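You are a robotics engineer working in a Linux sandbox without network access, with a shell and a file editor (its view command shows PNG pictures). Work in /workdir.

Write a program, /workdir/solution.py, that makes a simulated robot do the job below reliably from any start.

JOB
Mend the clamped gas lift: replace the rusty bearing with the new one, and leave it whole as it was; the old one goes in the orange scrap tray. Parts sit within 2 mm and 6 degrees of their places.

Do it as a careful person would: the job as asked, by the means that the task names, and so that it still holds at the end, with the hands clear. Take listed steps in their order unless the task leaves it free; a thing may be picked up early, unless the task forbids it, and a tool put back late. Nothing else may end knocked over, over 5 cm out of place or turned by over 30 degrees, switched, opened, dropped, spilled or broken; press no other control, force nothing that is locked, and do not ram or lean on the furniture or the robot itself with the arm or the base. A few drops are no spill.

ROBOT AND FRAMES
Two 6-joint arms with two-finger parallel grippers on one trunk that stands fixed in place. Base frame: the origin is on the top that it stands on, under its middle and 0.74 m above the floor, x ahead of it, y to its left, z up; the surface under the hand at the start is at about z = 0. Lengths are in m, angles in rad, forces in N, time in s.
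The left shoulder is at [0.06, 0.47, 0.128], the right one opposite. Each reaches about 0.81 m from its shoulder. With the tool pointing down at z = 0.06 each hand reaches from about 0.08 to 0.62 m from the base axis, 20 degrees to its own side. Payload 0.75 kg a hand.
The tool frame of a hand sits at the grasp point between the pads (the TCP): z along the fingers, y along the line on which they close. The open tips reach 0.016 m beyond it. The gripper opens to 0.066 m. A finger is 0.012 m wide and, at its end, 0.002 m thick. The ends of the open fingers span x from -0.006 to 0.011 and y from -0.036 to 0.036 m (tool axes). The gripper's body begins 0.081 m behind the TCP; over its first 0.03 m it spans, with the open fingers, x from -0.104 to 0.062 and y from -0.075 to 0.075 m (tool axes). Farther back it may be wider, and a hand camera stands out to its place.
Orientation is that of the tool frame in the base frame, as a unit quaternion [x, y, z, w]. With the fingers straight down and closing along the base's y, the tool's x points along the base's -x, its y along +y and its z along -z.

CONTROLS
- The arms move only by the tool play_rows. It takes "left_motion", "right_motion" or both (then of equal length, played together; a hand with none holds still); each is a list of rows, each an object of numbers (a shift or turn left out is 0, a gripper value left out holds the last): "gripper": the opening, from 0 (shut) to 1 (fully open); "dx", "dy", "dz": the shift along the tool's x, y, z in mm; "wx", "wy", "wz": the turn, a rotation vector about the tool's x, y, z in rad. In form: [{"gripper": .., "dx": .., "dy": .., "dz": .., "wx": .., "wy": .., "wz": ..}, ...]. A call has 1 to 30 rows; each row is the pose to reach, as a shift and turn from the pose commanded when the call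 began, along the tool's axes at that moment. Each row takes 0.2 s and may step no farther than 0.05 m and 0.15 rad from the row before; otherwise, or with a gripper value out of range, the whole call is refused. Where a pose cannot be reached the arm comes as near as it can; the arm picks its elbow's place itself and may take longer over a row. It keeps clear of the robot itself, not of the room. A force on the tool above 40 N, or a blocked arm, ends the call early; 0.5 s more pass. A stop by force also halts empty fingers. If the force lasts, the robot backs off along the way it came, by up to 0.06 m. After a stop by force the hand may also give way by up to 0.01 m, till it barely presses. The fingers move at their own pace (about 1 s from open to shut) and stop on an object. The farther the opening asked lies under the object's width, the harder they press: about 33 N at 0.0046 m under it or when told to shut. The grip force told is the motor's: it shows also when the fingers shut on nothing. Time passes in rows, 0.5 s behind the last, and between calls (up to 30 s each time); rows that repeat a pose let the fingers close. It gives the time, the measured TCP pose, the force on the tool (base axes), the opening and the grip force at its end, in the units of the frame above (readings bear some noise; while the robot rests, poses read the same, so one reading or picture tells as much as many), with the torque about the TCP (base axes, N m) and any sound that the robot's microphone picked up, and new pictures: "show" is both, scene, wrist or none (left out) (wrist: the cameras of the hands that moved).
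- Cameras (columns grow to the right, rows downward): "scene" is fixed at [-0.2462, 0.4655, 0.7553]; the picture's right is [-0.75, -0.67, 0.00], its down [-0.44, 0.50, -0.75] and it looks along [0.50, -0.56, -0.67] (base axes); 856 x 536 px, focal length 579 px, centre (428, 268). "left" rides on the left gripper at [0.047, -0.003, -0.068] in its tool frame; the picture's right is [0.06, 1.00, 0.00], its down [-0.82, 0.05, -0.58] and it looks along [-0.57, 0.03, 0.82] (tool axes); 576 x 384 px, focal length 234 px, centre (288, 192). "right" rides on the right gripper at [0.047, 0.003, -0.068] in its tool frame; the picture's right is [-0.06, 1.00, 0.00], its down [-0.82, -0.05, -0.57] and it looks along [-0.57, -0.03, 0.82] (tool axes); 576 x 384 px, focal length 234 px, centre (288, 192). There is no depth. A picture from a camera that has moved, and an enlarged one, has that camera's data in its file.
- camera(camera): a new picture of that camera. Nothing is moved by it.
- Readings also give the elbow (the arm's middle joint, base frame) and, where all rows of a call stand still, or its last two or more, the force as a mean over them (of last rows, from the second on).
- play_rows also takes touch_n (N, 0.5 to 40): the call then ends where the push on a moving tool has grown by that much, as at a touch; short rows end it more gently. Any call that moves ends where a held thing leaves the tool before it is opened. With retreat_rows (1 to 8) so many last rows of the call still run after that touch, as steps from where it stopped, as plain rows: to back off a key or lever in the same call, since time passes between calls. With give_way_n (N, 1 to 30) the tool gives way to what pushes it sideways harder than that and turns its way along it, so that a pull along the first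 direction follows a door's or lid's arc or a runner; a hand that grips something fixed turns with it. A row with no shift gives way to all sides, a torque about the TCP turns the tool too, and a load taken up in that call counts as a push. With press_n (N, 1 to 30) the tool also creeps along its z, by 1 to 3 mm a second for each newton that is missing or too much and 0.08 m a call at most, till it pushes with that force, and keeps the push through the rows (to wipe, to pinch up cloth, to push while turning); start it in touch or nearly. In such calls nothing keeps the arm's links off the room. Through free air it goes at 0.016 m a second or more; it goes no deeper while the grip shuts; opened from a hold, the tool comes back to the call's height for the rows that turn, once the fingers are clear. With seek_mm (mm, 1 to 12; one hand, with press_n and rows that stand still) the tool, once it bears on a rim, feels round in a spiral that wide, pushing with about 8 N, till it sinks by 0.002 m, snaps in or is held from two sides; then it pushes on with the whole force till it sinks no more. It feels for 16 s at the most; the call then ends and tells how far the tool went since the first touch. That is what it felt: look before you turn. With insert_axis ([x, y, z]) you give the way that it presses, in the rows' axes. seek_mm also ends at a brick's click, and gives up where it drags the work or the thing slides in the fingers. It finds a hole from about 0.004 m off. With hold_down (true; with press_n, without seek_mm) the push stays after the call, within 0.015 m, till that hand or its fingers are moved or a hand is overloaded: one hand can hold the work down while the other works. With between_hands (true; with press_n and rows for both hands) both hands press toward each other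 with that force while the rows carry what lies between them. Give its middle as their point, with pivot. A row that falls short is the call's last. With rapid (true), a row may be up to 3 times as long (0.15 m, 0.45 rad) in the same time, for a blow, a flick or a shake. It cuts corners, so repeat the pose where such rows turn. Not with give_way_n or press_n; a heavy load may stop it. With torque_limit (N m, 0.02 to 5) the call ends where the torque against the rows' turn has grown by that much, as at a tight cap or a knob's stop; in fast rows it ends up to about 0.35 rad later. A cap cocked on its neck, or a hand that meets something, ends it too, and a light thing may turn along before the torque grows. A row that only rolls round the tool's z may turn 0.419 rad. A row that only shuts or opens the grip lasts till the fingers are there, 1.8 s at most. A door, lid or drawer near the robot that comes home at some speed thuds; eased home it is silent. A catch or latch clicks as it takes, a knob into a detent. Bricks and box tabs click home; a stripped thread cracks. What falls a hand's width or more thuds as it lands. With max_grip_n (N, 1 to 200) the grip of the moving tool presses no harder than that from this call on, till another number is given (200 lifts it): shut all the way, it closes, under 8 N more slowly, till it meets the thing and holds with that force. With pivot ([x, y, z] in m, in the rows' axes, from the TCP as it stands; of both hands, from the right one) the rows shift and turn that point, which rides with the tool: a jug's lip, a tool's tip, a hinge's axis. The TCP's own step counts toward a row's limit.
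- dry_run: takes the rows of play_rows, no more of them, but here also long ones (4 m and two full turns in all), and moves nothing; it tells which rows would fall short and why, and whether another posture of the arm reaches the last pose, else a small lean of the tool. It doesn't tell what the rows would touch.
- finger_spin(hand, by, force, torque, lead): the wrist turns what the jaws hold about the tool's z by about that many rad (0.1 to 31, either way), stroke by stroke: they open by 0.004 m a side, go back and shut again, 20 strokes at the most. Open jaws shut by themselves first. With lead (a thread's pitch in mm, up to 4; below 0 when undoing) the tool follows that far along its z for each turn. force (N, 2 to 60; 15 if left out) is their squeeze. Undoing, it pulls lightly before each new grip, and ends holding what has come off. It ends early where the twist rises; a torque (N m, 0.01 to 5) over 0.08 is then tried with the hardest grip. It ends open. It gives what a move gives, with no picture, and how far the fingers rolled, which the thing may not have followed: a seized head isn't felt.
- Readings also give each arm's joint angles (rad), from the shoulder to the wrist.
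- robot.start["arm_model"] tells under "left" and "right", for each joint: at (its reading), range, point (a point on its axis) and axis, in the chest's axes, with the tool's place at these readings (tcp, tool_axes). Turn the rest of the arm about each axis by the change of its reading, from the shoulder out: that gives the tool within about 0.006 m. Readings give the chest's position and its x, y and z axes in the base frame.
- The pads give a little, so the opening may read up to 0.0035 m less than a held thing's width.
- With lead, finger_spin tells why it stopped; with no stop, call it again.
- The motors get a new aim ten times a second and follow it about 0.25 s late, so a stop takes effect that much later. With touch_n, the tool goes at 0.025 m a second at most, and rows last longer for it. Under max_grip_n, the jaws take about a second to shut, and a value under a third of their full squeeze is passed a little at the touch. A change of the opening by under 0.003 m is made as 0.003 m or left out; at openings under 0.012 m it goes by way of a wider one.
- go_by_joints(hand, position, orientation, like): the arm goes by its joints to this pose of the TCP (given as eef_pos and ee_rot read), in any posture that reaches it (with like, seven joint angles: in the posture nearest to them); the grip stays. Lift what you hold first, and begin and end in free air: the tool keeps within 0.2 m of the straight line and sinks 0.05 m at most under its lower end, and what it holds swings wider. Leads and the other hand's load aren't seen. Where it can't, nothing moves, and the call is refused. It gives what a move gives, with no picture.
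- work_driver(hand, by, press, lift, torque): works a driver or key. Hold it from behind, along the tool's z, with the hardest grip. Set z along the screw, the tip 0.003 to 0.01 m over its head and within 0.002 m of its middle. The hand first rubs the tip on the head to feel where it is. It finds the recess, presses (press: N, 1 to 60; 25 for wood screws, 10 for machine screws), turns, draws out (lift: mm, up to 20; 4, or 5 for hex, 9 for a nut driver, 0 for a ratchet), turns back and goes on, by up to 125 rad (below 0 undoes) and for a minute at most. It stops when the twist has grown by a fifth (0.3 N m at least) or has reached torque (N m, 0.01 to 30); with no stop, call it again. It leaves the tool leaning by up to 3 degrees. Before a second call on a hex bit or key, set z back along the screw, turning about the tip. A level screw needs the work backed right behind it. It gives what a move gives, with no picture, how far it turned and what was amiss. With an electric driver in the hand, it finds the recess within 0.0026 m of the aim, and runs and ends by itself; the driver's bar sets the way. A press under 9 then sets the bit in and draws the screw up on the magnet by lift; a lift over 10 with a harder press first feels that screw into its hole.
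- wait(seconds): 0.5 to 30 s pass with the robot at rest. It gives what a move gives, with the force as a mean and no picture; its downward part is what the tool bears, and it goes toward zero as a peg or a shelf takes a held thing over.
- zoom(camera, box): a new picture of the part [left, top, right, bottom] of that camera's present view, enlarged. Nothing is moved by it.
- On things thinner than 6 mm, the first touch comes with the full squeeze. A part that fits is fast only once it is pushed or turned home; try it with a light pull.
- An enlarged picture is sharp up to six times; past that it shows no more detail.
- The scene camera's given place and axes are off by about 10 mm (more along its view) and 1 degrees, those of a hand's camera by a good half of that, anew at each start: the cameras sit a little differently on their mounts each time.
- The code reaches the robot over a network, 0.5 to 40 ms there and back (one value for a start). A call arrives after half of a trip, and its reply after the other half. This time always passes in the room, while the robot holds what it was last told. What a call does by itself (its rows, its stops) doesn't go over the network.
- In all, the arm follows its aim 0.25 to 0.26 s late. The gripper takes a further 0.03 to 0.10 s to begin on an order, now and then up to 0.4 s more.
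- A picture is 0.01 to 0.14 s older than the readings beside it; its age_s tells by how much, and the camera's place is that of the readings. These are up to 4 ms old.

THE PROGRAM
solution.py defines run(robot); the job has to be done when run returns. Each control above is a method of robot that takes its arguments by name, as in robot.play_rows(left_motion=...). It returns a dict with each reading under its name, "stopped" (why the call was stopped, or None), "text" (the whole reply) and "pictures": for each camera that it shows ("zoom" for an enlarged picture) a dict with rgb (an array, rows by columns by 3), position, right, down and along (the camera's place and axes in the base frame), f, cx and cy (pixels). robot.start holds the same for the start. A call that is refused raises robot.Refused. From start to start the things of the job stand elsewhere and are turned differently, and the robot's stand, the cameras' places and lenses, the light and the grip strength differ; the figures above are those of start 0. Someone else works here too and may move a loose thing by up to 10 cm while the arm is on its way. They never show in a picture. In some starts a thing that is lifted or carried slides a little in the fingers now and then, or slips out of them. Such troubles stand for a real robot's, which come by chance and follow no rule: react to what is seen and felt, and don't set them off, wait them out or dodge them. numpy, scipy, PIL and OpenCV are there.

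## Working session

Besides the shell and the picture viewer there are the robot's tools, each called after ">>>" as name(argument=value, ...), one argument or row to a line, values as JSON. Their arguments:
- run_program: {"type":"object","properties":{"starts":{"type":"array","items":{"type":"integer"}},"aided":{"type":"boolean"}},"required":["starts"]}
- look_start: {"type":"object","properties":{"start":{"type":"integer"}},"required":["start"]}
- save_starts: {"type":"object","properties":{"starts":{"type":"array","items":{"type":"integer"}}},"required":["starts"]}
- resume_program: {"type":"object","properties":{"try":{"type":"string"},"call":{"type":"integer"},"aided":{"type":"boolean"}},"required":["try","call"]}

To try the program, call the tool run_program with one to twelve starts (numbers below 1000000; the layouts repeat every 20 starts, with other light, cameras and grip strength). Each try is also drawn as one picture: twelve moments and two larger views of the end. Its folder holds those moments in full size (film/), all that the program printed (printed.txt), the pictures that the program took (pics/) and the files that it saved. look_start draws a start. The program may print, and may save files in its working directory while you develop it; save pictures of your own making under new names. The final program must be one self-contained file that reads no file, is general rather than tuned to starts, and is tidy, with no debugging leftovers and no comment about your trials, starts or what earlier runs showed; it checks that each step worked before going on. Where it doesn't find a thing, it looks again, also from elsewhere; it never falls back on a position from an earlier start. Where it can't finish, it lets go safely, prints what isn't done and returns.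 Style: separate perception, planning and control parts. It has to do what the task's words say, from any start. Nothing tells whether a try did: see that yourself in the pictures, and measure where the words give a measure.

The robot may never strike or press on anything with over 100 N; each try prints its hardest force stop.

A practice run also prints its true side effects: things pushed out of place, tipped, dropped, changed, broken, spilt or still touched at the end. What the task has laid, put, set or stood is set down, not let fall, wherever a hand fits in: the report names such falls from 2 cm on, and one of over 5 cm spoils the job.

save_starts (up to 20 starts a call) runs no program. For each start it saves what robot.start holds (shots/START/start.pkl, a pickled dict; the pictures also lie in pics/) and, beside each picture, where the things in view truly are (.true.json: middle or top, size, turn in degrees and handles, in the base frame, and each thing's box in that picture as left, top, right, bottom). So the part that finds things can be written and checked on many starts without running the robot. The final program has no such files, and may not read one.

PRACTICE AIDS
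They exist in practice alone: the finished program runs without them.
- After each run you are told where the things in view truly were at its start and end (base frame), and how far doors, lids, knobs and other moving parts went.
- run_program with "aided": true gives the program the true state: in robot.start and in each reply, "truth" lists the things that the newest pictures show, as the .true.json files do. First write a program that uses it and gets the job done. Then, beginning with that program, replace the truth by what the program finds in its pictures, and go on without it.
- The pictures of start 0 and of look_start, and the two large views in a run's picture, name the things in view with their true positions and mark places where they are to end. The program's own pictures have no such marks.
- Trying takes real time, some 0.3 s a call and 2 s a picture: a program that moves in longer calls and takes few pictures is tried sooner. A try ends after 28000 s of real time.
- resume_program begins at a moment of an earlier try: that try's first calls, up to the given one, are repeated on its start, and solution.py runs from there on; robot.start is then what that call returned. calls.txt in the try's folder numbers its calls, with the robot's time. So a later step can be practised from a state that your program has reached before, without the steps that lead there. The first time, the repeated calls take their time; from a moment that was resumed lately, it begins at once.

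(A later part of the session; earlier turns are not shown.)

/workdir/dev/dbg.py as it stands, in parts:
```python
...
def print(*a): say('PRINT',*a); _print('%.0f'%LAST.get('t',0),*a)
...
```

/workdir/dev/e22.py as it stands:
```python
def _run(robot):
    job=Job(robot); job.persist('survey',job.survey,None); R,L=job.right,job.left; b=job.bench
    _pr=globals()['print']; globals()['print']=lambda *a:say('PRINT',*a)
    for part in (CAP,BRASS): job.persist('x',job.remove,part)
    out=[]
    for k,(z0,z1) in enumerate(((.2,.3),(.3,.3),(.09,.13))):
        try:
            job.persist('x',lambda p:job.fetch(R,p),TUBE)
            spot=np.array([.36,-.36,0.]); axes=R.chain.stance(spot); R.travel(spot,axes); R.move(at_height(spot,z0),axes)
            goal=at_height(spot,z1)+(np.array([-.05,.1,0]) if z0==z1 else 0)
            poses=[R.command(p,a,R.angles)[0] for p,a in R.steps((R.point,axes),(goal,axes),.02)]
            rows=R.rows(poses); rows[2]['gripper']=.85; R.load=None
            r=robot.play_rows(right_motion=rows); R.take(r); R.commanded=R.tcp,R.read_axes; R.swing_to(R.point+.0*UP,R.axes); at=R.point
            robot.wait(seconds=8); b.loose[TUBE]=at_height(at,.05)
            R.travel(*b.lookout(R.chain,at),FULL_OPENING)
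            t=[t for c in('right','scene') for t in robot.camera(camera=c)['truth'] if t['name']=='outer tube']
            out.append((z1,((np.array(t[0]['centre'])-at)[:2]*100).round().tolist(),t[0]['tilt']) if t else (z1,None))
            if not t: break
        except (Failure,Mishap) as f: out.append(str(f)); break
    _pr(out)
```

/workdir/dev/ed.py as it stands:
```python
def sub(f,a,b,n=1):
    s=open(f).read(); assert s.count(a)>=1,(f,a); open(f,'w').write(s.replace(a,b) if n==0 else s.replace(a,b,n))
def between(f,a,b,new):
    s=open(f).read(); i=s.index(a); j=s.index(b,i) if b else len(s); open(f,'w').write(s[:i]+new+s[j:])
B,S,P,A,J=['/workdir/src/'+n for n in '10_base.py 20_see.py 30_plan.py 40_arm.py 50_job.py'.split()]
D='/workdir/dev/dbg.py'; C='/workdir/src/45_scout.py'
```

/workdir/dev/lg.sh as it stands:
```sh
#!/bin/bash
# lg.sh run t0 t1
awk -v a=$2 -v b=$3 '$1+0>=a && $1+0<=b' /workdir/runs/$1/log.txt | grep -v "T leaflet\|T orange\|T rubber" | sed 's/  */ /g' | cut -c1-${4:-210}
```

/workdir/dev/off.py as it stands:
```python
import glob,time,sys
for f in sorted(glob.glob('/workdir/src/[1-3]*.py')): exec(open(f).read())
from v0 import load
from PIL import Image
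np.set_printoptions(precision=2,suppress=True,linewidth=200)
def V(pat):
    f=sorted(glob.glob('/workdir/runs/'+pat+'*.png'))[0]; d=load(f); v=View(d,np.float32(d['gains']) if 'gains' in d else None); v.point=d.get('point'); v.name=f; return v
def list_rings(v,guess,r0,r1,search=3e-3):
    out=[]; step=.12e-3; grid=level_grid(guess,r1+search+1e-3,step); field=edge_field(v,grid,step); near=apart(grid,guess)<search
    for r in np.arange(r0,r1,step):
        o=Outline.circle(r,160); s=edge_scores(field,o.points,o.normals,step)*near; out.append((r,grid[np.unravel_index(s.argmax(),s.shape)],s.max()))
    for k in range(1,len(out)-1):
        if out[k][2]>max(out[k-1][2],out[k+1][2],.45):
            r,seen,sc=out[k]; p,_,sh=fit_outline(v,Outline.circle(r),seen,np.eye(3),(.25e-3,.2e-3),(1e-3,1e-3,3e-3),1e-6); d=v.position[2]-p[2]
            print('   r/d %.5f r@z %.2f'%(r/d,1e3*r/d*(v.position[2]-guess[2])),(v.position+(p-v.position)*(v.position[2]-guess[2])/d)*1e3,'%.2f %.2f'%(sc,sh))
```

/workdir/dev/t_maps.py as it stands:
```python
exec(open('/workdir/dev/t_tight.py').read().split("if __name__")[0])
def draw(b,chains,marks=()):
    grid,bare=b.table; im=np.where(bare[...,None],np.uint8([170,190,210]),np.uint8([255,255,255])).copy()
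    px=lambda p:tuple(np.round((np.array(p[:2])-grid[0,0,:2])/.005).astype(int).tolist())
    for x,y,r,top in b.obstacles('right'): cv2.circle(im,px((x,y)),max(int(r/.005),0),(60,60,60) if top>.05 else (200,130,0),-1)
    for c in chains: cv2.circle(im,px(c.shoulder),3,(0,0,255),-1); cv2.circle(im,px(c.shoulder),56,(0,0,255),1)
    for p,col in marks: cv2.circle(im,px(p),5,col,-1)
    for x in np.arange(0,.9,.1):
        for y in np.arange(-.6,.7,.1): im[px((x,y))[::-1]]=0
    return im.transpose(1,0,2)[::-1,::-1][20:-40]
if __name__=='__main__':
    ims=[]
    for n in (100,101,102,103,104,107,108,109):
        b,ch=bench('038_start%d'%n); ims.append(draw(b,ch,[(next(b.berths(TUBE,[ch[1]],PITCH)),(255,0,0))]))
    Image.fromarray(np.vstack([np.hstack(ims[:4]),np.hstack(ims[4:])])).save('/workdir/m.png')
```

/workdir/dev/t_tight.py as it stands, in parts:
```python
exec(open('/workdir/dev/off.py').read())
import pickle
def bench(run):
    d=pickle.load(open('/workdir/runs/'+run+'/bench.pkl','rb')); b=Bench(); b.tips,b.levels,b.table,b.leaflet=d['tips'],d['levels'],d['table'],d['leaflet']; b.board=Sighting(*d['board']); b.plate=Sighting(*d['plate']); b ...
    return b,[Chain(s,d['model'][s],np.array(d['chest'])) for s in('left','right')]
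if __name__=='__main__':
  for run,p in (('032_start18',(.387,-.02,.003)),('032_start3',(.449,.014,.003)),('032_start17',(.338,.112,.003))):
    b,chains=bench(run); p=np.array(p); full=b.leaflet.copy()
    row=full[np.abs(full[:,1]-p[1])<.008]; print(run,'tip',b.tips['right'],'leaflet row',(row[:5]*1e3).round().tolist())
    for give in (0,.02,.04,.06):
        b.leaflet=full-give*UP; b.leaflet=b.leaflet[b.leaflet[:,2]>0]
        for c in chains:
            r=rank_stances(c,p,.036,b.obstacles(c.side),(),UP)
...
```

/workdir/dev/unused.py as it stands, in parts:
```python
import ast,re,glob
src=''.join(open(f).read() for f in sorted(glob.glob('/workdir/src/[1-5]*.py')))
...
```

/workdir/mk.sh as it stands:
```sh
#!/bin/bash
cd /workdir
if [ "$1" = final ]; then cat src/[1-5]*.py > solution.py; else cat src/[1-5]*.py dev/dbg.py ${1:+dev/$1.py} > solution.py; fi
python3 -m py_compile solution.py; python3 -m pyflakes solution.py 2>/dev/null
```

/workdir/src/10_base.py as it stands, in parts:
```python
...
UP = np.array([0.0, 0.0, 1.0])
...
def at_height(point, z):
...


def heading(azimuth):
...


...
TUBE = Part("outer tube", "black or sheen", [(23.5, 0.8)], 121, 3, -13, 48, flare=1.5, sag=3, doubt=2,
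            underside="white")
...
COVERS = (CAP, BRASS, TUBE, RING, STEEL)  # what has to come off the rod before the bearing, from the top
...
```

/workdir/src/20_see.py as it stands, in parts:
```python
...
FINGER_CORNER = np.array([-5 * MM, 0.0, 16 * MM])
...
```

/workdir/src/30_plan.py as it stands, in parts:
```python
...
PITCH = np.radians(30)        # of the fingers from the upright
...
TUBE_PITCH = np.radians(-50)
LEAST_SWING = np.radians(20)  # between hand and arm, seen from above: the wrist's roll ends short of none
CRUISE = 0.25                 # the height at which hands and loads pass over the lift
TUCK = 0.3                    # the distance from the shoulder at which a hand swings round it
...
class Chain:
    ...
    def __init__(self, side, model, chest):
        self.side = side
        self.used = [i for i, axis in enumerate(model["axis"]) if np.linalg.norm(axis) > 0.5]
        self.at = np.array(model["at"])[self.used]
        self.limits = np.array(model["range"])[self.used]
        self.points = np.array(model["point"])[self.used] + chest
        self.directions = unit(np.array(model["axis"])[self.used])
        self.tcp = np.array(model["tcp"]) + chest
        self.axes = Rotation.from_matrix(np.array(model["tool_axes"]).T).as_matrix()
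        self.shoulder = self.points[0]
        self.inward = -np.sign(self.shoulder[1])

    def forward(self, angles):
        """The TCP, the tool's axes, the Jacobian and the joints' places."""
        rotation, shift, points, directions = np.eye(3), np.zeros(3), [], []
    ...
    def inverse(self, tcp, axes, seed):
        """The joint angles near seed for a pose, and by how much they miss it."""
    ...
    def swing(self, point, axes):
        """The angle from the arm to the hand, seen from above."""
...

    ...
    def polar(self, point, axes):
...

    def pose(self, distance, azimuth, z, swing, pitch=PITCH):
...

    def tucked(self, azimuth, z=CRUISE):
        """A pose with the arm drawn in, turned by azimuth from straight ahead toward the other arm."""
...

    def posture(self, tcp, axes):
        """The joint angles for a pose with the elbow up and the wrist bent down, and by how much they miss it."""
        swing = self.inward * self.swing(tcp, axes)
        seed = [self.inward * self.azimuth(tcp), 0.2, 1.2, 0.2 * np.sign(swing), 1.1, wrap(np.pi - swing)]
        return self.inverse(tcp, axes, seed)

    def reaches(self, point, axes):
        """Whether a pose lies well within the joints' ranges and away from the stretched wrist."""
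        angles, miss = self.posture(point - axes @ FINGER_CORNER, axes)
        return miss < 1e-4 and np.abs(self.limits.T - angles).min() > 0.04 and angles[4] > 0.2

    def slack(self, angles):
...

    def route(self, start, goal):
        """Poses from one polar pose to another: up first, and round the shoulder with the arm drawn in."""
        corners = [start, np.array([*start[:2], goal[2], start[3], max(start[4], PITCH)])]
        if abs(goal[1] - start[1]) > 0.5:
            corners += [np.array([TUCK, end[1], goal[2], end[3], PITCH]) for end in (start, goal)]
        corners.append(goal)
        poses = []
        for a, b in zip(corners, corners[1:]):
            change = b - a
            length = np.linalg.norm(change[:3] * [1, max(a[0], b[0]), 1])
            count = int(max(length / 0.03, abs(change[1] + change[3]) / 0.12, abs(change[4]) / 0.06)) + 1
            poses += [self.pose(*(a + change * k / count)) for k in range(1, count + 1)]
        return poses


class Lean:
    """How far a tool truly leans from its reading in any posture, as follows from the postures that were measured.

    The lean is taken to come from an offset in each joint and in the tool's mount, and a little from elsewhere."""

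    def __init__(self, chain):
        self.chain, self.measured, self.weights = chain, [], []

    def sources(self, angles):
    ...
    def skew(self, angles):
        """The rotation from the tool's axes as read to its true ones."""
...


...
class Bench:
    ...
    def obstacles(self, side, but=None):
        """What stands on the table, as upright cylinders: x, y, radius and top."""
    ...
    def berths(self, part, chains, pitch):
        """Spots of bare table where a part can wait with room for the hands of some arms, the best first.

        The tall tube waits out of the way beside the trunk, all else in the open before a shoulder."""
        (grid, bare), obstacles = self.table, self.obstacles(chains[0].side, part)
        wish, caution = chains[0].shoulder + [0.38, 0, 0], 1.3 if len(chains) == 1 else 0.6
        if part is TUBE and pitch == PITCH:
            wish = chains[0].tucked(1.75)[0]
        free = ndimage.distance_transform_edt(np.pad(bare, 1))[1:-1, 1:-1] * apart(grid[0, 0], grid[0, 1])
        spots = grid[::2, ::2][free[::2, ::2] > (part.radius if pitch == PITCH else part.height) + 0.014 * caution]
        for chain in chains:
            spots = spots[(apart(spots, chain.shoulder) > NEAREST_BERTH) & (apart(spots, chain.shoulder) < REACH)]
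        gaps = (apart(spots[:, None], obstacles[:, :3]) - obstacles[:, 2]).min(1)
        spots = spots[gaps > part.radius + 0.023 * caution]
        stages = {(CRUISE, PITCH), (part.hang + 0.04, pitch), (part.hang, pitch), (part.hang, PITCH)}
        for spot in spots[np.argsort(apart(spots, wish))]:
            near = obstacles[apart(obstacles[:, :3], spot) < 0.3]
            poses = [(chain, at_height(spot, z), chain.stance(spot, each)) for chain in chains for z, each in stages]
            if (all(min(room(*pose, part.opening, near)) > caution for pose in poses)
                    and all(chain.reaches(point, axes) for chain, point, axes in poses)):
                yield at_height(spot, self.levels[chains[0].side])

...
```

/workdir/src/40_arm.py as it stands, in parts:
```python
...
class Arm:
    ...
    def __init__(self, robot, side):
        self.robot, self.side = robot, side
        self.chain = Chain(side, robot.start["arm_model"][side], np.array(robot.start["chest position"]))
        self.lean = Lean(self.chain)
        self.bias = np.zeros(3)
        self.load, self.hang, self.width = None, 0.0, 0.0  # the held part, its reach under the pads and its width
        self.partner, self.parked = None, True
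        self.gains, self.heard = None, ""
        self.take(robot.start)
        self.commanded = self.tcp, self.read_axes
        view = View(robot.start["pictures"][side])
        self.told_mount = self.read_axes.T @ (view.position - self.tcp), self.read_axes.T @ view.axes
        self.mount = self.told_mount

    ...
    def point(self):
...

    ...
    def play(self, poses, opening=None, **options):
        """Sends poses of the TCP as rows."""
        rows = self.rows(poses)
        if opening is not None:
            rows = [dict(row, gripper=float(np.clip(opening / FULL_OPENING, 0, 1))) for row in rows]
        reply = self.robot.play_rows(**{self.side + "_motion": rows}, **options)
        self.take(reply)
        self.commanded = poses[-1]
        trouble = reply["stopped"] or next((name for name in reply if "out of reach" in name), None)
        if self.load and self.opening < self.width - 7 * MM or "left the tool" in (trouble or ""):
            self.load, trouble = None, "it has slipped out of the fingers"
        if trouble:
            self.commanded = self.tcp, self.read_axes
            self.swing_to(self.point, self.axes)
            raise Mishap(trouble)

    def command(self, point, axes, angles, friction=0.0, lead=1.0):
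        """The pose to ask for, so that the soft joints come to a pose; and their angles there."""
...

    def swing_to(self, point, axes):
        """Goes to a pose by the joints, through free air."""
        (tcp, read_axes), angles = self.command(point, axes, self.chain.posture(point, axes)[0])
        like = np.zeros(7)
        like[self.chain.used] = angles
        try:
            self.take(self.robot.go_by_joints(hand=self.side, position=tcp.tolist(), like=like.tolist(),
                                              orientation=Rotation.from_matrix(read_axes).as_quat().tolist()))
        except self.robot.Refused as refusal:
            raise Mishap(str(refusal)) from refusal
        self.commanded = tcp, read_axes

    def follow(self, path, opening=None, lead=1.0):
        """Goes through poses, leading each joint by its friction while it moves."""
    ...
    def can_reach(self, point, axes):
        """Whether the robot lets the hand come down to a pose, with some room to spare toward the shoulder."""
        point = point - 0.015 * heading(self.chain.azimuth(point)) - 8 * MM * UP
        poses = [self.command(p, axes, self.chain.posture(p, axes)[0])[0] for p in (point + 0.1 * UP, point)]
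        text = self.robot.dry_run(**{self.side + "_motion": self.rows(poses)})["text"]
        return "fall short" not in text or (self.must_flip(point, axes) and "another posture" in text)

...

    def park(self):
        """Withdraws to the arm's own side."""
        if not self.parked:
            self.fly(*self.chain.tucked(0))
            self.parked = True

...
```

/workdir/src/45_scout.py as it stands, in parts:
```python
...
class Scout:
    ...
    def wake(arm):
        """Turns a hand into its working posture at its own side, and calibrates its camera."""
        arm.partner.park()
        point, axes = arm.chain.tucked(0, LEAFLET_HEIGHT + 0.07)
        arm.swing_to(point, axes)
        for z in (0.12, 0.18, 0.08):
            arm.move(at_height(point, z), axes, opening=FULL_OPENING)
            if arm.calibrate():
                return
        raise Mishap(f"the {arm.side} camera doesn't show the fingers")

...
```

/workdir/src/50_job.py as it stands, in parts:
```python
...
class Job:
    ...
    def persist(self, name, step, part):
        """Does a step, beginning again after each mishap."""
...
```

>>> run_program(
  starts=[220,335,315,373,365,353],
  aided=true,
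)

```text
start 220: the program ran to its end; ended at 287 s after 191 calls; force stops 0; side effects: gl tube is still touched; picture: runs/045_start220/film.png
truly, at the start (base frame, m): new bearing middle [0.23, -0.131, 0.01], turned -106.0 degrees; outer tube middle [0.25, 0.05, 0.133], turned -90.0 degrees; brass washer middle [0.25, 0.05, 0.196], turned -90.0 degrees; retaining cap middle [0.25, 0.05, 0.207], turned -90.0 degrees; orange scrap tray top [0.119, 0.151, 0.004], turned -100.0 degrees; leaflet middle [0.475, -0.024, 0.133], turned -74.0 degrees; orange scrap tray middle [0.119, 0.151, 0.014], turned -100.0 degrees
truly, at the end (base frame, m): rubber bumper middle [0.25, 0.05, 0.135], turned -90.0 degrees; thrust washer middle [0.25, 0.05, 0.171], turned -92.0 degrees; new bearing middle [0.23, -0.131, 0.01], turned -106.0 degrees; thrust washer middle [0.25, 0.05, 0.181], turned -91.0 degrees; cushion ring middle [0.25, 0.05, 0.187], turned -90.0 degrees; outer tube middle [0.363, -0.357, 0.082], turned -147.0 degrees; retaining cap middle [0.444, -0.474, 0.008], turned -159.0 degrees; rusty bearing middle [0.25, 0.05, 0.176], turned -91.0 degrees; orange scrap tray top [0.119, 0.151, 0.004], turned -100.0 degrees; leaflet middle [0.475, -0.024, 0.133], turned -74.0 degrees

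start 335: the program ran to its end; ended at 274 s after 188 calls; force stops 0; side effects: gl tube is still touched; picture: runs/045_start335/film.png
truly, at the start (base frame, m): new bearing middle [0.255, -0.26, 0.022], turned -90.0 degrees; outer tube middle [0.3, -0.1, 0.133], turned -90.0 degrees; brass washer middle [0.3, -0.1, 0.196], turned -90.0 degrees; retaining cap middle [0.3, -0.1, 0.207], turned -90.0 degrees; orange scrap tray top [0.213, 0.058, 0.004], turned -79.0 degrees; leaflet middle [0.523, -0.142, 0.133], turned -108.0 degrees
truly, at the end (base frame, m): rubber bumper middle [0.3, -0.1, 0.135], turned -90.0 degrees; thrust washer middle [0.3, -0.1, 0.171], turned -91.0 degrees; new bearing middle [0.255, -0.26, 0.022], turned -90.0 degrees; thrust washer middle [0.3, -0.1, 0.181], turned -90.0 degrees; cushion ring middle [0.3, -0.1, 0.187], turned -90.0 degrees; outer tube middle [0.359, -0.17, 0.052], turned 153.0 degrees; brass washer middle [0.475, -0.44, 0.002], turned -137.0 degrees; retaining cap middle [0.443, -0.482, 0.008], turned -163.0 degrees; rusty bearing middle [0.3, -0.1, 0.176], turned -91.0 degrees; orange scrap tray top [0.213, 0.058, 0.004], turned -79.0 degrees; leaflet middle [0.55, -0.143, 0.133], turned -102.0 degrees; orange scrap tray middle [0.213, 0.058, 0.014], turned -79.0 degrees
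274 [(0.3, [0.0, 1.0], 0), (0.3, [4.0, 10.0], 90), 'there is no free spot for the outer tube']

start 315: the program ran to its end; ended at 267 s after 186 calls; force stops 0; side effects: gl tube is still touched; picture: runs/045_start315/film.png
truly, at the start (base frame, m): new bearing middle [0.255, -0.26, 0.022], turned -90.0 degrees; outer tube middle [0.3, -0.1, 0.133], turned -90.0 degrees; brass washer middle [0.3, -0.1, 0.196], turned -90.0 degrees; retaining cap middle [0.3, -0.1, 0.207], turned -90.0 degrees; orange scrap tray top [0.213, 0.058, 0.004], turned -79.0 degrees; leaflet middle [0.523, -0.142, 0.133], turned -108.0 degrees
truly, at the end (base frame, m): rubber bumper middle [0.3, -0.1, 0.135], turned -90.0 degrees; thrust washer middle [0.3, -0.1, 0.171], turned -91.0 degrees; new bearing middle [0.255, -0.26, 0.022], turned -90.0 degrees; thrust washer middle [0.3, -0.1, 0.181], turned -93.0 degrees; cushion ring middle [0.3, -0.1, 0.187], turned -93.0 degrees; outer tube middle [0.354, -0.193, 0.052], turned 159.0 degrees; rusty bearing middle [0.3, -0.1, 0.176], turned -92.0 degrees; orange scrap tray top [0.213, 0.058, 0.004], turned -79.0 degrees; leaflet middle [0.548, -0.147, 0.133], turned -102.0 degrees; orange scrap tray middle [0.213, 0.058, 0.014], turned -79.0 degrees
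267 [(0.3, [0.0, 0.0], 0), (0.3, [3.0, 8.0], 90), 'there is no free spot for the outer tube']

start 373: the program ran to its end; ended at 282 s after 234 calls; force stops 0; side effects: gl tube is still touched; picture: runs/045_start373/film.png
truly, at the start (base frame, m): new bearing middle [0.283, -0.2, 0.01], turned -83.0 degrees; outer tube middle [0.3, 0.0, 0.133], turned -90.0 degrees; brass washer middle [0.3, 0.0, 0.196], turned -90.0 degrees; retaining cap middle [0.3, 0.0, 0.207], turned -90.0 degrees; orange scrap tray top [0.29, 0.212, 0.004], turned -113.0 degrees; orange scrap tray middle [0.29, 0.212, 0.014], turned -113.0 degrees; leaflet middle [0.529, 0.119, 0.133], turned -87.0 degrees
truly, at the end (base frame, m): rubber bumper middle [0.3, 0.0, 0.135], turned -90.0 degrees; thrust washer middle [0.3, 0.0, 0.171], turned -97.0 degrees; thrust washer middle [0.3, 0.0, 0.181], turned -97.0 degrees; cushion ring middle [0.3, 0.0, 0.187], turned -96.0 degrees; outer tube middle [0.214, -0.392, 0.308], turned 47.0 degrees; brass washer middle [0.42, -0.434, 0.002], turned -152.0 degrees; retaining cap middle [0.45, -0.475, 0.008], turned -156.0 degrees; orange scrap tray top [0.29, 0.212, 0.004], turned -113.0 degrees; orange scrap tray middle [0.29, 0.212, 0.014], turned -113.0 degrees; leaflet middle [0.529, 0.119, 0.133], turned -87.0 degrees
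282 [(0.3, [0.0, 0.0], 0), (0.3, [-10.0, -10.0], 90), '8 attempts have failed']

start 365: the program ran to its end; ended at 804 s after 525 calls; force stops 0; side effects: none; picture: runs/045_start365/film.png
truly, at the start (base frame, m): new bearing middle [0.29, -0.227, 0.01], turned -79.0 degrees; outer tube middle [0.3, -0.05, 0.133], turned -90.0 degrees; brass washer middle [0.3, -0.05, 0.196], turned -90.0 degrees; retaining cap middle [0.3, -0.05, 0.207], turned -90.0 degrees; orange scrap tray top [0.198, 0.138, 0.004], turned -59.0 degrees; leaflet middle [0.522, -0.037, 0.133], turned -73.0 degrees; orange scrap tray middle [0.198, 0.138, 0.014], turned -59.0 degrees
truly, at the end (base frame, m): rubber bumper middle [0.3, -0.05, 0.135], turned -90.0 degrees; thrust washer middle [0.3, -0.05, 0.171], turned -91.0 degrees; new bearing middle [0.29, -0.227, 0.01], turned -79.0 degrees; thrust washer middle [0.3, -0.05, 0.181], turned -91.0 degrees; cushion ring middle [0.3, -0.05, 0.187], turned -91.0 degrees; outer tube middle [0.35, -0.361, 0.061], turned -165.0 degrees; brass washer middle [0.446, -0.516, 0.002], turned -141.0 degrees; retaining cap middle [0.444, -0.465, 0.008], turned -139.0 degrees; rusty bearing middle [0.3, -0.05, 0.176], turned -91.0 degrees; orange scrap tray top [0.198, 0.138, 0.004], turned -59.0 degrees; leaflet middle [0.537, -0.027, 0.133], turned -68.0 degrees
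804 [(0.3, [0.0, 0.0], 0), (0.3, [12.0, 3.0], 90), (0.13, [-1.0, -0.0], 0)]

start 353: the program ran to its end; ended at 573 s after 412 calls; force stops 0; side effects: gl tube is still touched; picture: runs/045_start353/film.png
truly, at the start (base frame, m): new bearing middle [0.283, -0.2, 0.01], turned -83.0 degrees; outer tube middle [0.3, 0.0, 0.133], turned -90.0 degrees; brass washer middle [0.3, 0.0, 0.196], turned -90.0 degrees; retaining cap middle [0.3, 0.0, 0.207], turned -90.0 degrees; orange scrap tray top [0.29, 0.212, 0.004], turned -113.0 degrees; orange scrap tray middle [0.29, 0.212, 0.014], turned -113.0 degrees
truly, at the end (base frame, m): rubber bumper middle [0.3, 0.0, 0.135], turned -90.0 degrees; thrust washer middle [0.3, 0.0, 0.171], turned -92.0 degrees; new bearing middle [0.283, -0.2, 0.01], turned -83.0 degrees; thrust washer middle [0.3, 0.0, 0.181], turned -94.0 degrees; cushion ring middle [0.3, 0.0, 0.187], turned -93.0 degrees; outer tube middle [0.286, -0.274, 0.319], turned -69.0 degrees; brass washer middle [0.412, -0.443, 0.002], turned -137.0 degrees; retaining cap middle [0.45, -0.475, 0.008], turned -156.0 degrees; rusty bearing middle [0.3, 0.0, 0.176], turned -92.0 degrees; orange scrap tray top [0.29, 0.212, 0.004], turned -113.0 degrees; orange scrap tray middle [0.29, 0.212, 0.014], turned -113.0 degrees; leaflet middle [0.529, 0.119, 0.133], turned -87.0 degrees
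573 [(0.3, [9.0, 6.0], 90), (0.3, [-8.0, -4.0], 90), '8 attempts have failed']
```

```bash
cd /workdir; for s in 220 335 373 353 365; do echo == $s; grep "PRINT\|Error" runs/045_start$s/log.txt | cut -c1-130 | uniq -f2 | head -8; done; tail -22 runs/045_start220/log.txt | grep -v "\^\|~" | tail -7 | cut -c1-160; dev/lg.sh 045_start220 160 200 170 | grep -v " T \|settle" | head -24
```

```text
== 220
IndexError: list index out of range
 286.7 #191  PRINT EXC  ution.py", line 1662, in run
IndexError: list index out of range
 286.7 #191  PRINT END cpu 13
== 335
 273.8 #188  PRINT [(0.3, [0.0, 1.0], 0), (0.3, [4.0, 10.0], 90), 'there is no free spot for the outer tube']
 273.8 #188  PRINT END cpu 19
== 373
 270.8 #213  PRINT Trying to x: right hand out of reach, approached as far as the arm can
 281.7 #234  PRINT [(0.3, [0.0, 0.0], 0), (0.3, [-10.0, -10.0], 90), '8 attempts have failed']
 281.7 #234  PRINT END cpu 19
== 353
 562.8 #390  PRINT Trying to x: it found no way there; nothing moved
 573.4 #404  PRINT [(0.3, [9.0, 6.0], 90), (0.3, [-8.0, -4.0], 90), '8 attempts have failed']
 573.4 #404  PRINT END cpu 73
== 365
  87.2 #71  PRINT Trying to x: it has slipped out of the fingers
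 665.0 #443  PRINT Trying to x: it isn't where it should be
 803.7 #525  PRINT [(0.3, [0.0, 0.0], 0), (0.3, [12.0, 3.0], 90), (0.13, [-1.0, -0.0], 0)]
 803.7 #525  PRINT END cpu 71
 286.7 #191  PRINT EXC  ution.py", line 1662, in run
    try: _run(Spy(robot))
  File "solution.py", line 1678, in _run
    rows=R.rows(poses); rows[2]['gripper']=.85; R.load=None
IndexError: list index out of range

 286.7 #191  PRINT END cpu 13
 160.0 #112 HOVER right outer tube [254.1 40.8 187.1] az89/30 0.006
 162.7 #115 pic 38 at [253.6 40.7 205. ]
 162.7 #115 find_part outer tube [254.1 40.8 187.1] 0.008 0.006 -> <[253.7 40.8 186.9] tilt 0.0 sh 1.00>
 162.7 #115 hover -> <[253.7 40.8 186.9] tilt 0.0 sh 1.00>
 174.5 #121 sink True [[-0.1 -1.1 0.5 F1] [0.2 -0.7 0.6 F-1] [0.7 0.4 0.4 F-3] [1.0 1.0 -0.3 F-3] [0.4 -0.0 -0.1 F-3] [0.0 -1.0 -0.0 F-3]] off [-0. 1. 0.] at [253.6 40.7 
 184.2 #129 grip 48.1 31.1 at [254.4 39.8 138.6]
 189.0 #131 pic 39 at [251.7 36.9 288.6]
 189.0 #131 find_part outer tube [252. 37.8 336.8] 0.009 0.005 -> <[251.6 37.3 337.2] tilt 0.0 sh 0.79>
 189.0 #131 check_grip right -> [ 24.4 -0.1 -42. ]
 198.2 #134 !! play_rows {'heard': 'thud'}
```

```bash
cd /workdir; f(){ dev/lg.sh $1 $2 $3 ${4:-190} | grep -v " T [tcbrn]\|settle\|pic \|find_part\|spot_part\|LOCATE\|locate\|look_over\|hover\|HOVER" | cut -d' ' -f2,4-; }; f 045_start335 215 275 | tail -16; echo; f 045_start373 225 273 | tail -18; echo; f 045_start353 520 565 | tail -14
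```

```text
240.0 FETCH right outer tube
240.0 SEARCH right outer tube
240.0 LOOK_OVER right outer tube [ 317. -277.1 50. ]
241.5 LOOK_OVER right outer tube [ 353.4 -178.1 30.1]
247.2 search -> <[ 357.6 -184.6 29.3] tilt 90.0 sh 0.98>
247.2 PICK_UP right outer tube <[ 357.6 -184.6 29.3] tilt 90.0 sh 0.98>
247.2 best_stance right [ 357.6 -184.6 -5.7] 0.065 [153.7 988.1 0. ] -> 2.658 az64/30
247.2 best_stance left [ 357.6 -184.6 -5.7] 0.065 [153.7 988.1 0. ] -> inf None
268.7 sink True [[-0.8 1.2 1.4 F-1] [0.1 0.1 0.9 F-2] [-0.2 -1.1 1.3 F-2] [-0.1 -0.7 1.4 F-2] [1.2 0.9 0.7 F-1] [-0.2 -0.7 -0.1 F0]] off [0.2 0.7 0.1] at [ 354.3 -178.6 8.5] F [-1.9, -
271.6 T outer tube [0.36, -0.172, 0.027] tilt 92
271.6 grip 48.6 32.6 at [ 354.4 -180.3 5.8]
273.8 T outer tube [0.359, -0.17, 0.052] tilt 92
273.8 pick_up -> 
273.8 LAY_ASIDE right
273.8 PRINT [(0.3, [0.0, 1.0], 0), (0.3, [4.0, 10.0], 90), 'there is no free spot for the outer tube']
273.8 PRINT END cpu 19

262.7 T outer tube [0.216, -0.388, 0.024] tilt 90
265.4 T outer tube [0.217, -0.389, 0.025] tilt 89
265.4 grip 49.9 30.4 at [ 211.8 -395.4 10.3]
267.5 T outer tube [0.217, -0.389, 0.053] tilt 89
267.5 pick_up -> 
267.5 LAY_ASIDE right
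270.1 !! play_rows {'right hand out of reach, approached as far as the arm can': 'row 10 (row 10: joint 5 at its end (1 is at the shoulder); short by 0.024 m and 0.0 rad)'}
270.1 T outer tube [0.213, -0.392, 0.305] tilt 88
270.8 T outer tube [0.212, -0.393, 0.305] tilt 88
270.8 PRINT Trying to x: right hand out of reach, approached as far as the arm can
270.8 RECOVER outer tube
270.8 LAY_ASIDE right
271.6 !! play_rows {'right hand out of reach, approached as far as the arm can': 'row 1 (row 1: joint 5 at its end (1 is at the shoulder); short by 0.022 m and 0.0 rad)'}
271.6 T outer tube [0.212, -0.392, 0.305] tilt 88
272.4 T outer tube [0.212, -0.392, 0.306] tilt 88
272.4 PRINT Trying to x: right hand out of reach, approached as far as the arm can
272.4 RECOVER outer tube
272.4 LAY_ASIDE right

552.9 sink True [[-0.5 0.9 1.3 F-3] [-0.4 -1.0 -0.3 F1] [-0.1 0.3 0.5 F-1] [0.7 -0.6 1.3 F-1] [-0.4 0.8 0.9 F-2] [0.0 -0.7 0.1 F-1]] off [-0. 0.7 -0.1] at [ 241.9 -310.2 17.3] F [-0.4,
556.9 T outer tube [0.245, -0.322, 0.024] tilt 90
556.9 grip 50.2 32.4 at [ 241.4 -311.2 14.8]
559.1 T outer tube [0.243, -0.321, 0.05] tilt 90
559.1 pick_up -> 
559.1 LAY_ASIDE right
562.8 T outer tube [0.286, -0.274, 0.319] tilt 90
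562.8 PRINT Trying to x: it found no way there; nothing moved
562.8 RECOVER outer tube
562.8 LAY_ASIDE right
564.3 T outer tube [0.286, -0.273, 0.319] tilt 90
564.3 PRINT Trying to x: it found no way there; nothing moved
564.3 RECOVER outer tube
564.3 LAY_ASIDE right
```

```bash
cd /workdir; grep "best_stance\|level " runs/045_start353/log.txt | tail -2 | cut -c1-170; grep " level " runs/045_start353/log.txt | cut -c1-100 | tail -3; cat > dev/t_env.py <<'E'
exec(open('/workdir/dev/t_tight.py').read().split("if __name__")[0])
b,chains=bench('045_start353'); c=chains[1]
for d,z,sw in ((.3,.25,20),(.3,.25,-20),(.3,.31,20),(.3,.31,-20),(.17,.25,20),(.17,.31,20),(.17,.25,90),(.17,.31,90),(.3,.31,90),(.3,.31,120)):
    p,a=c.pose(d,.72,z,np.radians(sw)); print(d,z,sw,*c.posture(p-a@FINGER_CORNER,a),c.reaches(p,a))
E
python3 dev/t_env.py | cut -c1-100; grep -h "go_by_joints\|no way" runs/0[234]*/log.txt | grep -c "no way"; grep -l "no way" runs/0[234]*/log.txt; grep best_stance runs/045_start373/log.txt | tail -2 | cut -c1-170
```

```text
 504.0 #371    best_stance right [ 242.6 -327.     1.6] 0.065 [996.   89.7   0. ] -> 0.265 az3/30
 504.0 #371    best_stance left [ 242.6 -327.     1.6] 0.065 [996.   89.7   0. ] -> inf None
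  42.0 #38   level [0. 0. 0.] -> [2.831 4.04  0.   ]
  43.7 #40   level [2.234 4.086 0.   ] -> [2.67  4.143 0.   ]
  60.4 #55   level [1.399 4.743 0.   ] -> [1.635 4.909 0.   ]
0.3 0.25 20 [ 0.55 -0.51  2.01  0.27  1.19  2.57] 1.5705194950313667e-07 True
0.3 0.25 -20 [ 0.89 -0.51  2.01 -0.27  1.19 -2.58] 1.5726473409861717e-07 True
0.3 0.31 20 [ 0.55 -0.47  1.79  0.26  1.37  2.63] 3.151707934613409e-08 True
0.3 0.31 -20 [ 0.89 -0.47  1.79 -0.26  1.37 -2.63] 3.163862124681126e-08 True
0.17 0.25 20 [ 0.27 -0.94  2.22  0.37  1.48  2.38] 1.0496692984310503e-06 True
0.17 0.31 20 [ 0.27 -0.86  1.98  0.37  1.64  2.44] 3.744203573524753e-08 True
0.17 0.25 90 [ 0.17 -0.53  2.03  0.47  1.9   1.12] 5.0081528637691434e-08 True
0.17 0.31 90 [ 0.17 -0.5   1.8   0.51  2.07  1.22] 3.466324181821257e-08 True
0.3 0.31 90 [ 0.39 -0.11  1.46  0.53  1.93  1.39] 1.2253745742912175e-08 True
0.3 0.31 120 [0.47 0.04 1.28 0.44 2.16 0.98] 2.0782395065268995e-08 True
10
runs/021_start6/log.txt
runs/036_start64/log.txt
runs/045_start353/log.txt
 236.9 #196    best_stance right [ 211.4 -396.5    4.5] 0.065 [ 963.3 -268.5    0. ] -> 1.753 az146/40
 236.9 #196    best_stance left [ 211.4 -396.5    4.5] 0.065 [ 963.3 -268.5    0. ] -> inf None
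```

```bash
cd /workdir; grep -B6 -m1 "no way" runs/021_start6/log.txt | cut -c1-150; awk '$1>=386 && $1<=392' runs/045_start353/calls.txt; cat > solution.py <<'E'
import numpy as np
from scipy.spatial.transform import Rotation as R
def run(robot):
    s=robot.start; q=np.array(s['right_joint angles']); p=np.array(s['right_eef_pos']); r=R.from_quat(s['right_ee_rot']); print(q,p)
    def go(name,p,rot,like):
        try: o=robot.go_by_joints(hand='right',position=list(map(float,p)),orientation=rot.as_quat().tolist(),like=list(map(float,like))); print(name,'ok',o['right_joint angles'],o['right_grip_width']); return True
        except robot.Refused as e: print(name,str(e)[:200])
    flipped=R.from_rotvec([0,0,.7])*r; like=q*[1,1,1,1,-1,1,-1]-[.34,0,0,0,0,0,0]
    go('same',p,r,q)
    if go('flip',p,flipped,like): return
    if go('flip low',p-[0,0,.04],flipped,like): return
    rows=[dict(wz=float(k*.4)) for k in range(1,8)]
    for k in range(2):
        o=robot.play_rows(right_motion=rows); print(o['stopped'],[k for k in o if 'reach' in k],o['right_joint angles'],o['right_grip_width'],o['right_eef_pos'])
E
```

```text
 416.1 #276     find_round [226.4 267.8   5.6] 0.020 0.020 -> <[232.  282.9   8.8] tilt 3.9 sh 1.00>
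 416.1 #276     paint_share  -> 0.892
 416.1 #276     HOVER left rusty bearing [232.  282.9   8.8] az-21
 424.2 #277      !! play_rows {'left hand out of reach, approached as far as the arm can': "row 2 (row 2: the arm would meet the robot's body; short b
 424.2 #277            T orange scrap tray [0.243, 0.265, 0.014] tilt 0
 424.2 #277      settle 0 [[7.8 7.2 -31.8]] bias [ -2.6   7.2 -10.4]
 424.2 #277  PRINT A mishap with the rusty bearing: it found no way there; nothing moved
386 555.2 s play_rows
387 556.9 s play_rows
388 559.1 s play_rows
389 559.4 s dry_run
390 562.8 s play_rows
391 563.0 s dry_run
392 564.3 s play_rows
```

>>> resume_program(
  try="045_start353",
  call=390,
  aided=true,
)

```text
start 353: the program ran to its end; ended at 568 s after 5 calls; force stops 0; side effects: gl tube is still touched; picture: runs/046_start353/film.png
truly, at the start (base frame, m): new bearing middle [0.283, -0.2, 0.01], turned -83.0 degrees; outer tube middle [0.3, 0.0, 0.133], turned -90.0 degrees; brass washer middle [0.3, 0.0, 0.196], turned -90.0 degrees; retaining cap middle [0.3, 0.0, 0.207], turned -90.0 degrees; orange scrap tray top [0.29, 0.212, 0.004], turned -113.0 degrees; orange scrap tray middle [0.29, 0.212, 0.014], turned -113.0 degrees
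truly, at the end (base frame, m): rubber bumper middle [0.3, 0.0, 0.135], turned -90.0 degrees; thrust washer middle [0.3, 0.0, 0.171], turned -92.0 degrees; new bearing middle [0.283, -0.2, 0.01], turned -83.0 degrees; thrust washer middle [0.3, 0.0, 0.181], turned -94.0 degrees; cushion ring middle [0.3, 0.0, 0.187], turned -93.0 degrees; outer tube middle [0.283, -0.272, 0.314], turned -48.0 degrees; brass washer middle [0.412, -0.443, 0.002], turned -137.0 degrees; retaining cap middle [0.45, -0.475, 0.008], turned -156.0 degrees; orange scrap tray top [0.29, 0.212, 0.004], turned -113.0 degrees; orange scrap tray middle [0.29, 0.212, 0.014], turned -113.0 degrees; leaflet middle [0.529, 0.119, 0.133], turned -87.0 degrees
[ 0.958 -0.468  0.     1.787 -0.356  1.396 -2.59 ] [ 0.2815 -0.2737  0.3275]
same ok [0.958, -0.464, 0.0, 1.791, -0.354, 1.396, -2.592] 0.0502
flip it found no way there; nothing moved
flip low it found no way there; nothing moved
None [] [0.958, -0.463, 0.0, 1.792, -0.351, 1.4, 0.201] 0.0502 [0.2807, -0.2732, 0.3231]
None [] [0.956, -0.461, 0.0, 1.792, -0.349, 1.4, 3.002] 0.0502 [0.2809, -0.2734, 0.3224]
```

```bash
cd /workdir; python3 - <<'E'
import sys; sys.path.insert(0,'/workdir/dev')
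from ed import *
sub(P,"""        self.inward = -np.sign(self.shoulder[1])

    def forward""","""        self.inward = -np.sign(self.shoulder[1])
        self.lean = Lean(self)

    def forward""")
sub(P,"""        angles, miss = self.posture(point - axes @ FINGER_CORNER, axes)
        return miss < 1e-4 and np.abs(self.limits.T - angles).min() > 0.04 and angles[4] > 0.2
""","""        tcp = point - axes @ FINGER_CORNER
        angles = self.posture(tcp, axes)
        angles, miss = self.inverse(tcp, self.lean.skew(angles).T @ axes, angles)
        return miss < 1e-4 and np.abs(self.limits.T - angles).min() > 0.06 and angles[4] > 0.2
""")
sub(P,"""        \"\"\"The joint angles for a pose with the elbow up and the wrist bent down, and by how much they miss it.\"\"\"""",
"""        \"\"\"The joint angles for a pose, with the elbow up and the wrist bent down.\"\"\"""")
sub(P,"        return self.inverse(tcp, axes, seed)\n","        return self.inverse(tcp, axes, seed)[0]\n")
between(P,"    def route(self, start, goal):","class Lean:",'''    def route(self, start, goal):
        """Poses from one polar pose to another: up first, and round the shoulder with the arm drawn in.

        To swing to the arm's other side, the hand rolls round the long way. Corners beyond reach are cut."""
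        if start[3] * goal[3] < 0:
            before, after = (np.array([TUCK, start[1], goal[2], np.sign(end[3]) * LEAST_SWING, PITCH])
                             for end in (start, goal))
            roll = np.linspace(self.posture(*self.pose(*before)), self.posture(*self.pose(*after)), 45)
            return self.route(start, before) + [self.forward(angles)[:2] for angles in roll] + self.route(after, goal)
        corners = [start, np.array([*start[:2], goal[2], start[3], max(start[4], PITCH)])]
        if abs(goal[1] - start[1]) > 0.5:
            corners += [np.array([TUCK, end[1], goal[2], end[3], PITCH]) for end in (start, goal)]
        corners.append(goal)
        poses = []
        for a, b in zip(corners, corners[1:]):
            change = b - a
            length = np.linalg.norm(change[:3] * [1, max(a[0], b[0]), 1])
            count = int(max(length / 0.03, abs(change[1] + change[3]) / 0.12, abs(change[4]) / 0.06)) + 1
            poses += [self.pose(*(a + change * k / count)) for k in range(1, count + 1)]
        return [pose for pose in poses[:-1] if self.reaches(*pose)] + poses[-1:]


''')
sub(P,'''        The tall tube waits out of the way beside the trunk, all else in the open before a shoulder."""
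        (grid, bare), obstacles = self.table, self.obstacles(chains[0].side, part)
        wish, caution = chains[0].shoulder + [0.38, 0, 0], 1.3 if len(chains) == 1 else 0.6
        if part is TUBE and pitch == PITCH:
            wish = chains[0].tucked(1.75)[0]
''','''        The parts wait in the open before a shoulder, far from the table's edges; the tall tube beyond the others."""
        (grid, bare), obstacles = self.table, self.obstacles(chains[0].side, part)
        distance, azimuth = (0.48, 0.13) if part is TUBE else (0.35, 0.03)
        wish = chains[0].shoulder + distance * heading(chains[0].inward * azimuth)
        caution = 1.3 if len(chains) == 1 else 0.6
''')
sub(P,"> (part.radius if pitch == PITCH else part.height) + 0.014 * caution]","> max(part.radius, part.height / 2) + 0.014 * caution]")
sub(P,"(part.hang + 0.04, pitch)","(part.hang + 0.035, pitch)")
sub(A,"        self.lean = Lean(self.chain)\n","        self.lean = self.chain.lean\n")
sub(A,"            self.swing_to(self.point, self.axes)\n","            self.swing_to(self.point, self.axes, self.angles)\n")
sub(A,'''    def swing_to(self, point, axes):
        """Goes to a pose by the joints, through free air."""
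        (tcp, read_axes), angles = self.command(point, axes, self.chain.posture(point, axes)[0])
''','''    def swing_to(self, point, axes, angles):
        """Goes to a pose by the joints, through free air, and into the posture nearest to some angles."""
        (tcp, read_axes), angles = self.command(point, axes, angles)
''')
sub(A,"self.chain.posture(p, axes)[0])[0] for p","self.chain.posture(p, axes))[0] for p")
between(A,"""        return "fall short" not in text or""","    def park(self):",'''        must_roll = self.chain.swing(point, axes) * self.chain.swing(self.point, self.axes) < 0
        return "fall short" not in text or (must_roll and "another posture" in text)

    def fly(self, point, axes, opening=None):
        """Goes to the cruising height over a point."""
        height = CRUISE + (max(self.hang - 0.02, 0) if self.load else 0)
        goal = self.chain.polar(at_height(point, height), axes)
        self.follow(self.chain.route(self.chain.polar(self.point, self.axes), goal), opening)

''')
sub(C,"        arm.swing_to(point, axes)\n","        arm.swing_to(point, axes, arm.chain.posture(point, axes))\n")
E
grep -n "posture(" src/*.py | cut -c1-150; sed -n '/^class Lean/,+2p' src/30_plan.py; python3 dev/unused.py; awk 'length>120{print FILENAME": "FNR": "length}' src/*.py
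cat > dev/t_berths.py <<'E'
exec(open('/workdir/dev/t_maps.py').read().split("if __name__")[0])
ims=[]
for f in sorted(glob.glob('/workdir/runs/03[58]_*/bench.pkl'))[::1]:
    run=f.split('/')[3]; b,ch=bench(run); b.stack[TUBE]=0; marks=[]; t=time.time()
    for part in COVERS:
        s=next(b.berths(part,[ch[1]],PITCH),None); marks.append((s,(255,0,0) if part is TUBE else (0,150,0)))
        if part is TUBE: b.stack.pop(TUBE)
        b.loose[part]=s+part.height*UP
    up=next(b.berths(TUBE,[ch[1]],TUBE_PITCH),None); upl=next(b.berths(TUBE,[ch[0]],TUBE_PITCH),None); both=next(b.berths(TUBE,[ch[0],ch[1]],PITCH),None)
    if up is None or upl is None or both is None: print(run,'none:',up,upl,both)
    far=[p for p,_ in marks]; ims.append(draw(b,ch,marks+([(up,(255,0,255))] if up is not None else []))[:, 100:])
Image.fromarray(np.vstack([np.hstack(ims[k:k+6]) for k in (0,6,12)])).save('/workdir/m.png')
E
time python3 dev/t_berths.py
```

```text
src/30_plan.py:101:    def posture(self, tcp, axes):
src/30_plan.py:110:        angles = self.posture(tcp, axes)
src/30_plan.py:128:            roll = np.linspace(self.posture(*self.pose(*before)), self.posture(*self.pose(*after)), 45)
src/40_arm.py:179:        poses = [self.command(p, axes, self.chain.posture(p, axes))[0] for p in (point + 0.1 * UP, point)]
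src/45_scout.py:37:        arm.swing_to(point, axes, arm.chain.posture(point, axes))
class Lean:
    """How far a tool truly leans from its reading in any posture, as follows from the postures that were measured.
Traceback (most recent call last):
  File "/workdir/dev/t_berths.py", line 1, in <module>
    exec(open('/workdir/dev/t_maps.py').read().split("if __name__")[0])
    ~~~~^^^^^^^^^^^^^^^^^^^^^^^^^^^^^^^^^^^^^^^^^^^^^^^^^^^^^^^^^^^^^^^
  File "<string>", line 1
    exec(open('/workdir/dev/t_tight.py').read().split("
                                                      ^
SyntaxError: unterminated string literal (detected at line 1)

real	0m0.040s
user	0m0.030s
sys	0m0.009s
```

View /workdir/m.png

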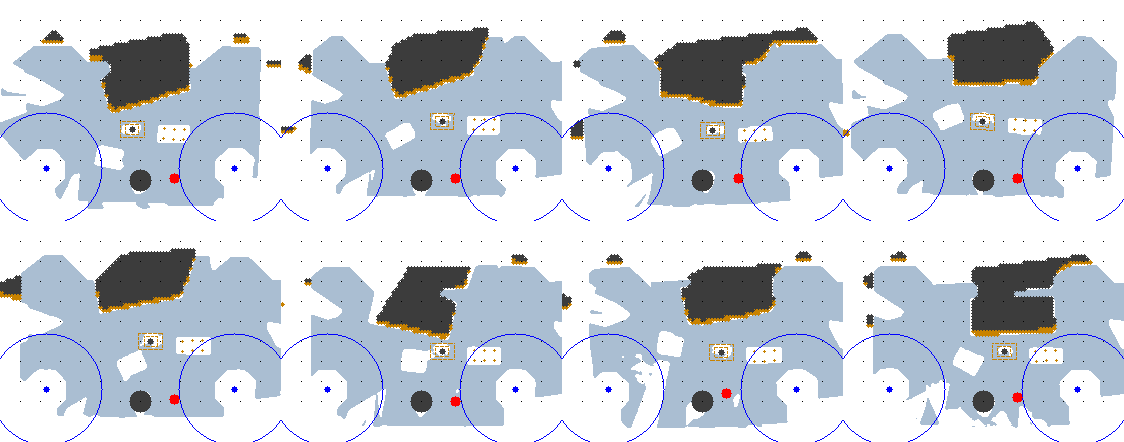

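```bash
cd /workdir; sed -i '1s/split("if __name__")/split("\\nif __name__")/' dev/t_berths.py; sed -i 's/^Image.fromarray(np.vstack(\[np.hstack(ims\[k:k+6\]) for k in (0,6,12)\]))/Image.fromarray(np.vstack([np.hstack(ims[k:k+6]) for k in (0,12)]))/' dev/t_berths.py; time python3 dev/t_berths.py 2>&1 | cut -c1-150
```

```text
real	3m13.000s
user	3m11.476s
sys	0m1.082s
```

View /workdir/m.png

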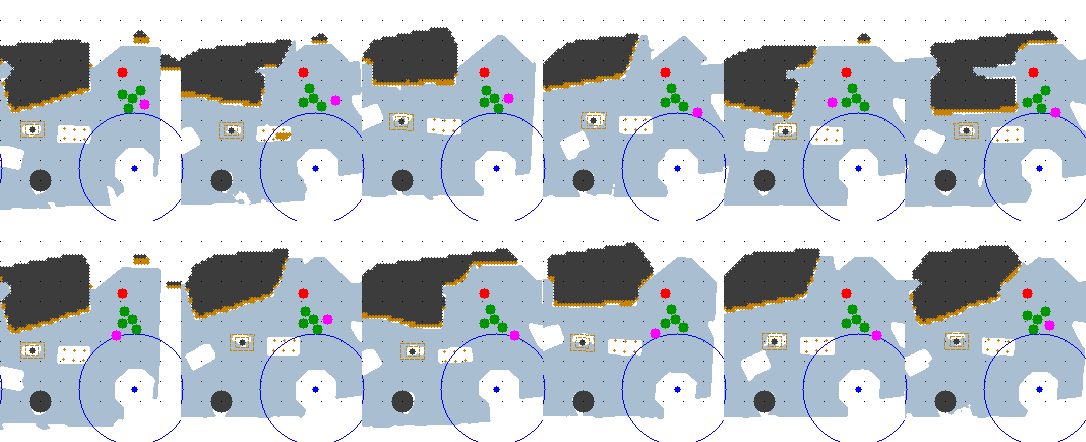

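```bash
cd /workdir; python3 - <<'E'
import sys; sys.path.insert(0,'/workdir/dev')
from ed import *
sub(P,"""        distance, azimuth = (0.48, 0.13) if part is TUBE else (0.35, 0.03)
""","""        distance, azimuth = (0.35, 0.03) if part is not TUBE else (0.48, 0.13) if pitch == PITCH else (0.33, 0.25)
""")
s=open('/workdir/dev/e22.py').read()
s=s.replace("((.2,.3),(.3,.3),(.09,.13))","((.3,.3),(.3,.3),(.3,.3))").replace("spot=np.array([.36,-.36,0.])","spot=np.array([[.36,-.36,0.],[.48,-.45,0],[.3,-.28,0]][k])").replace("np.array([-.05,.1,0])","np.array([[-.05,.1,0],[.06,.04,0],[-.08,.06,0]][k])").replace("R.swing_to(R.point+.0*UP,R.axes)","R.swing_to(R.point,R.axes,R.angles)")
s=s.replace("    _pr(out)","    try: job.persist('x',job.remove,TUBE)\n    except Failure as f: out.append(str(f))\n    _pr(out)")
open('/workdir/dev/e22.py','w').write(s)
E
./mk.sh e22
```

```text
(no output)
```

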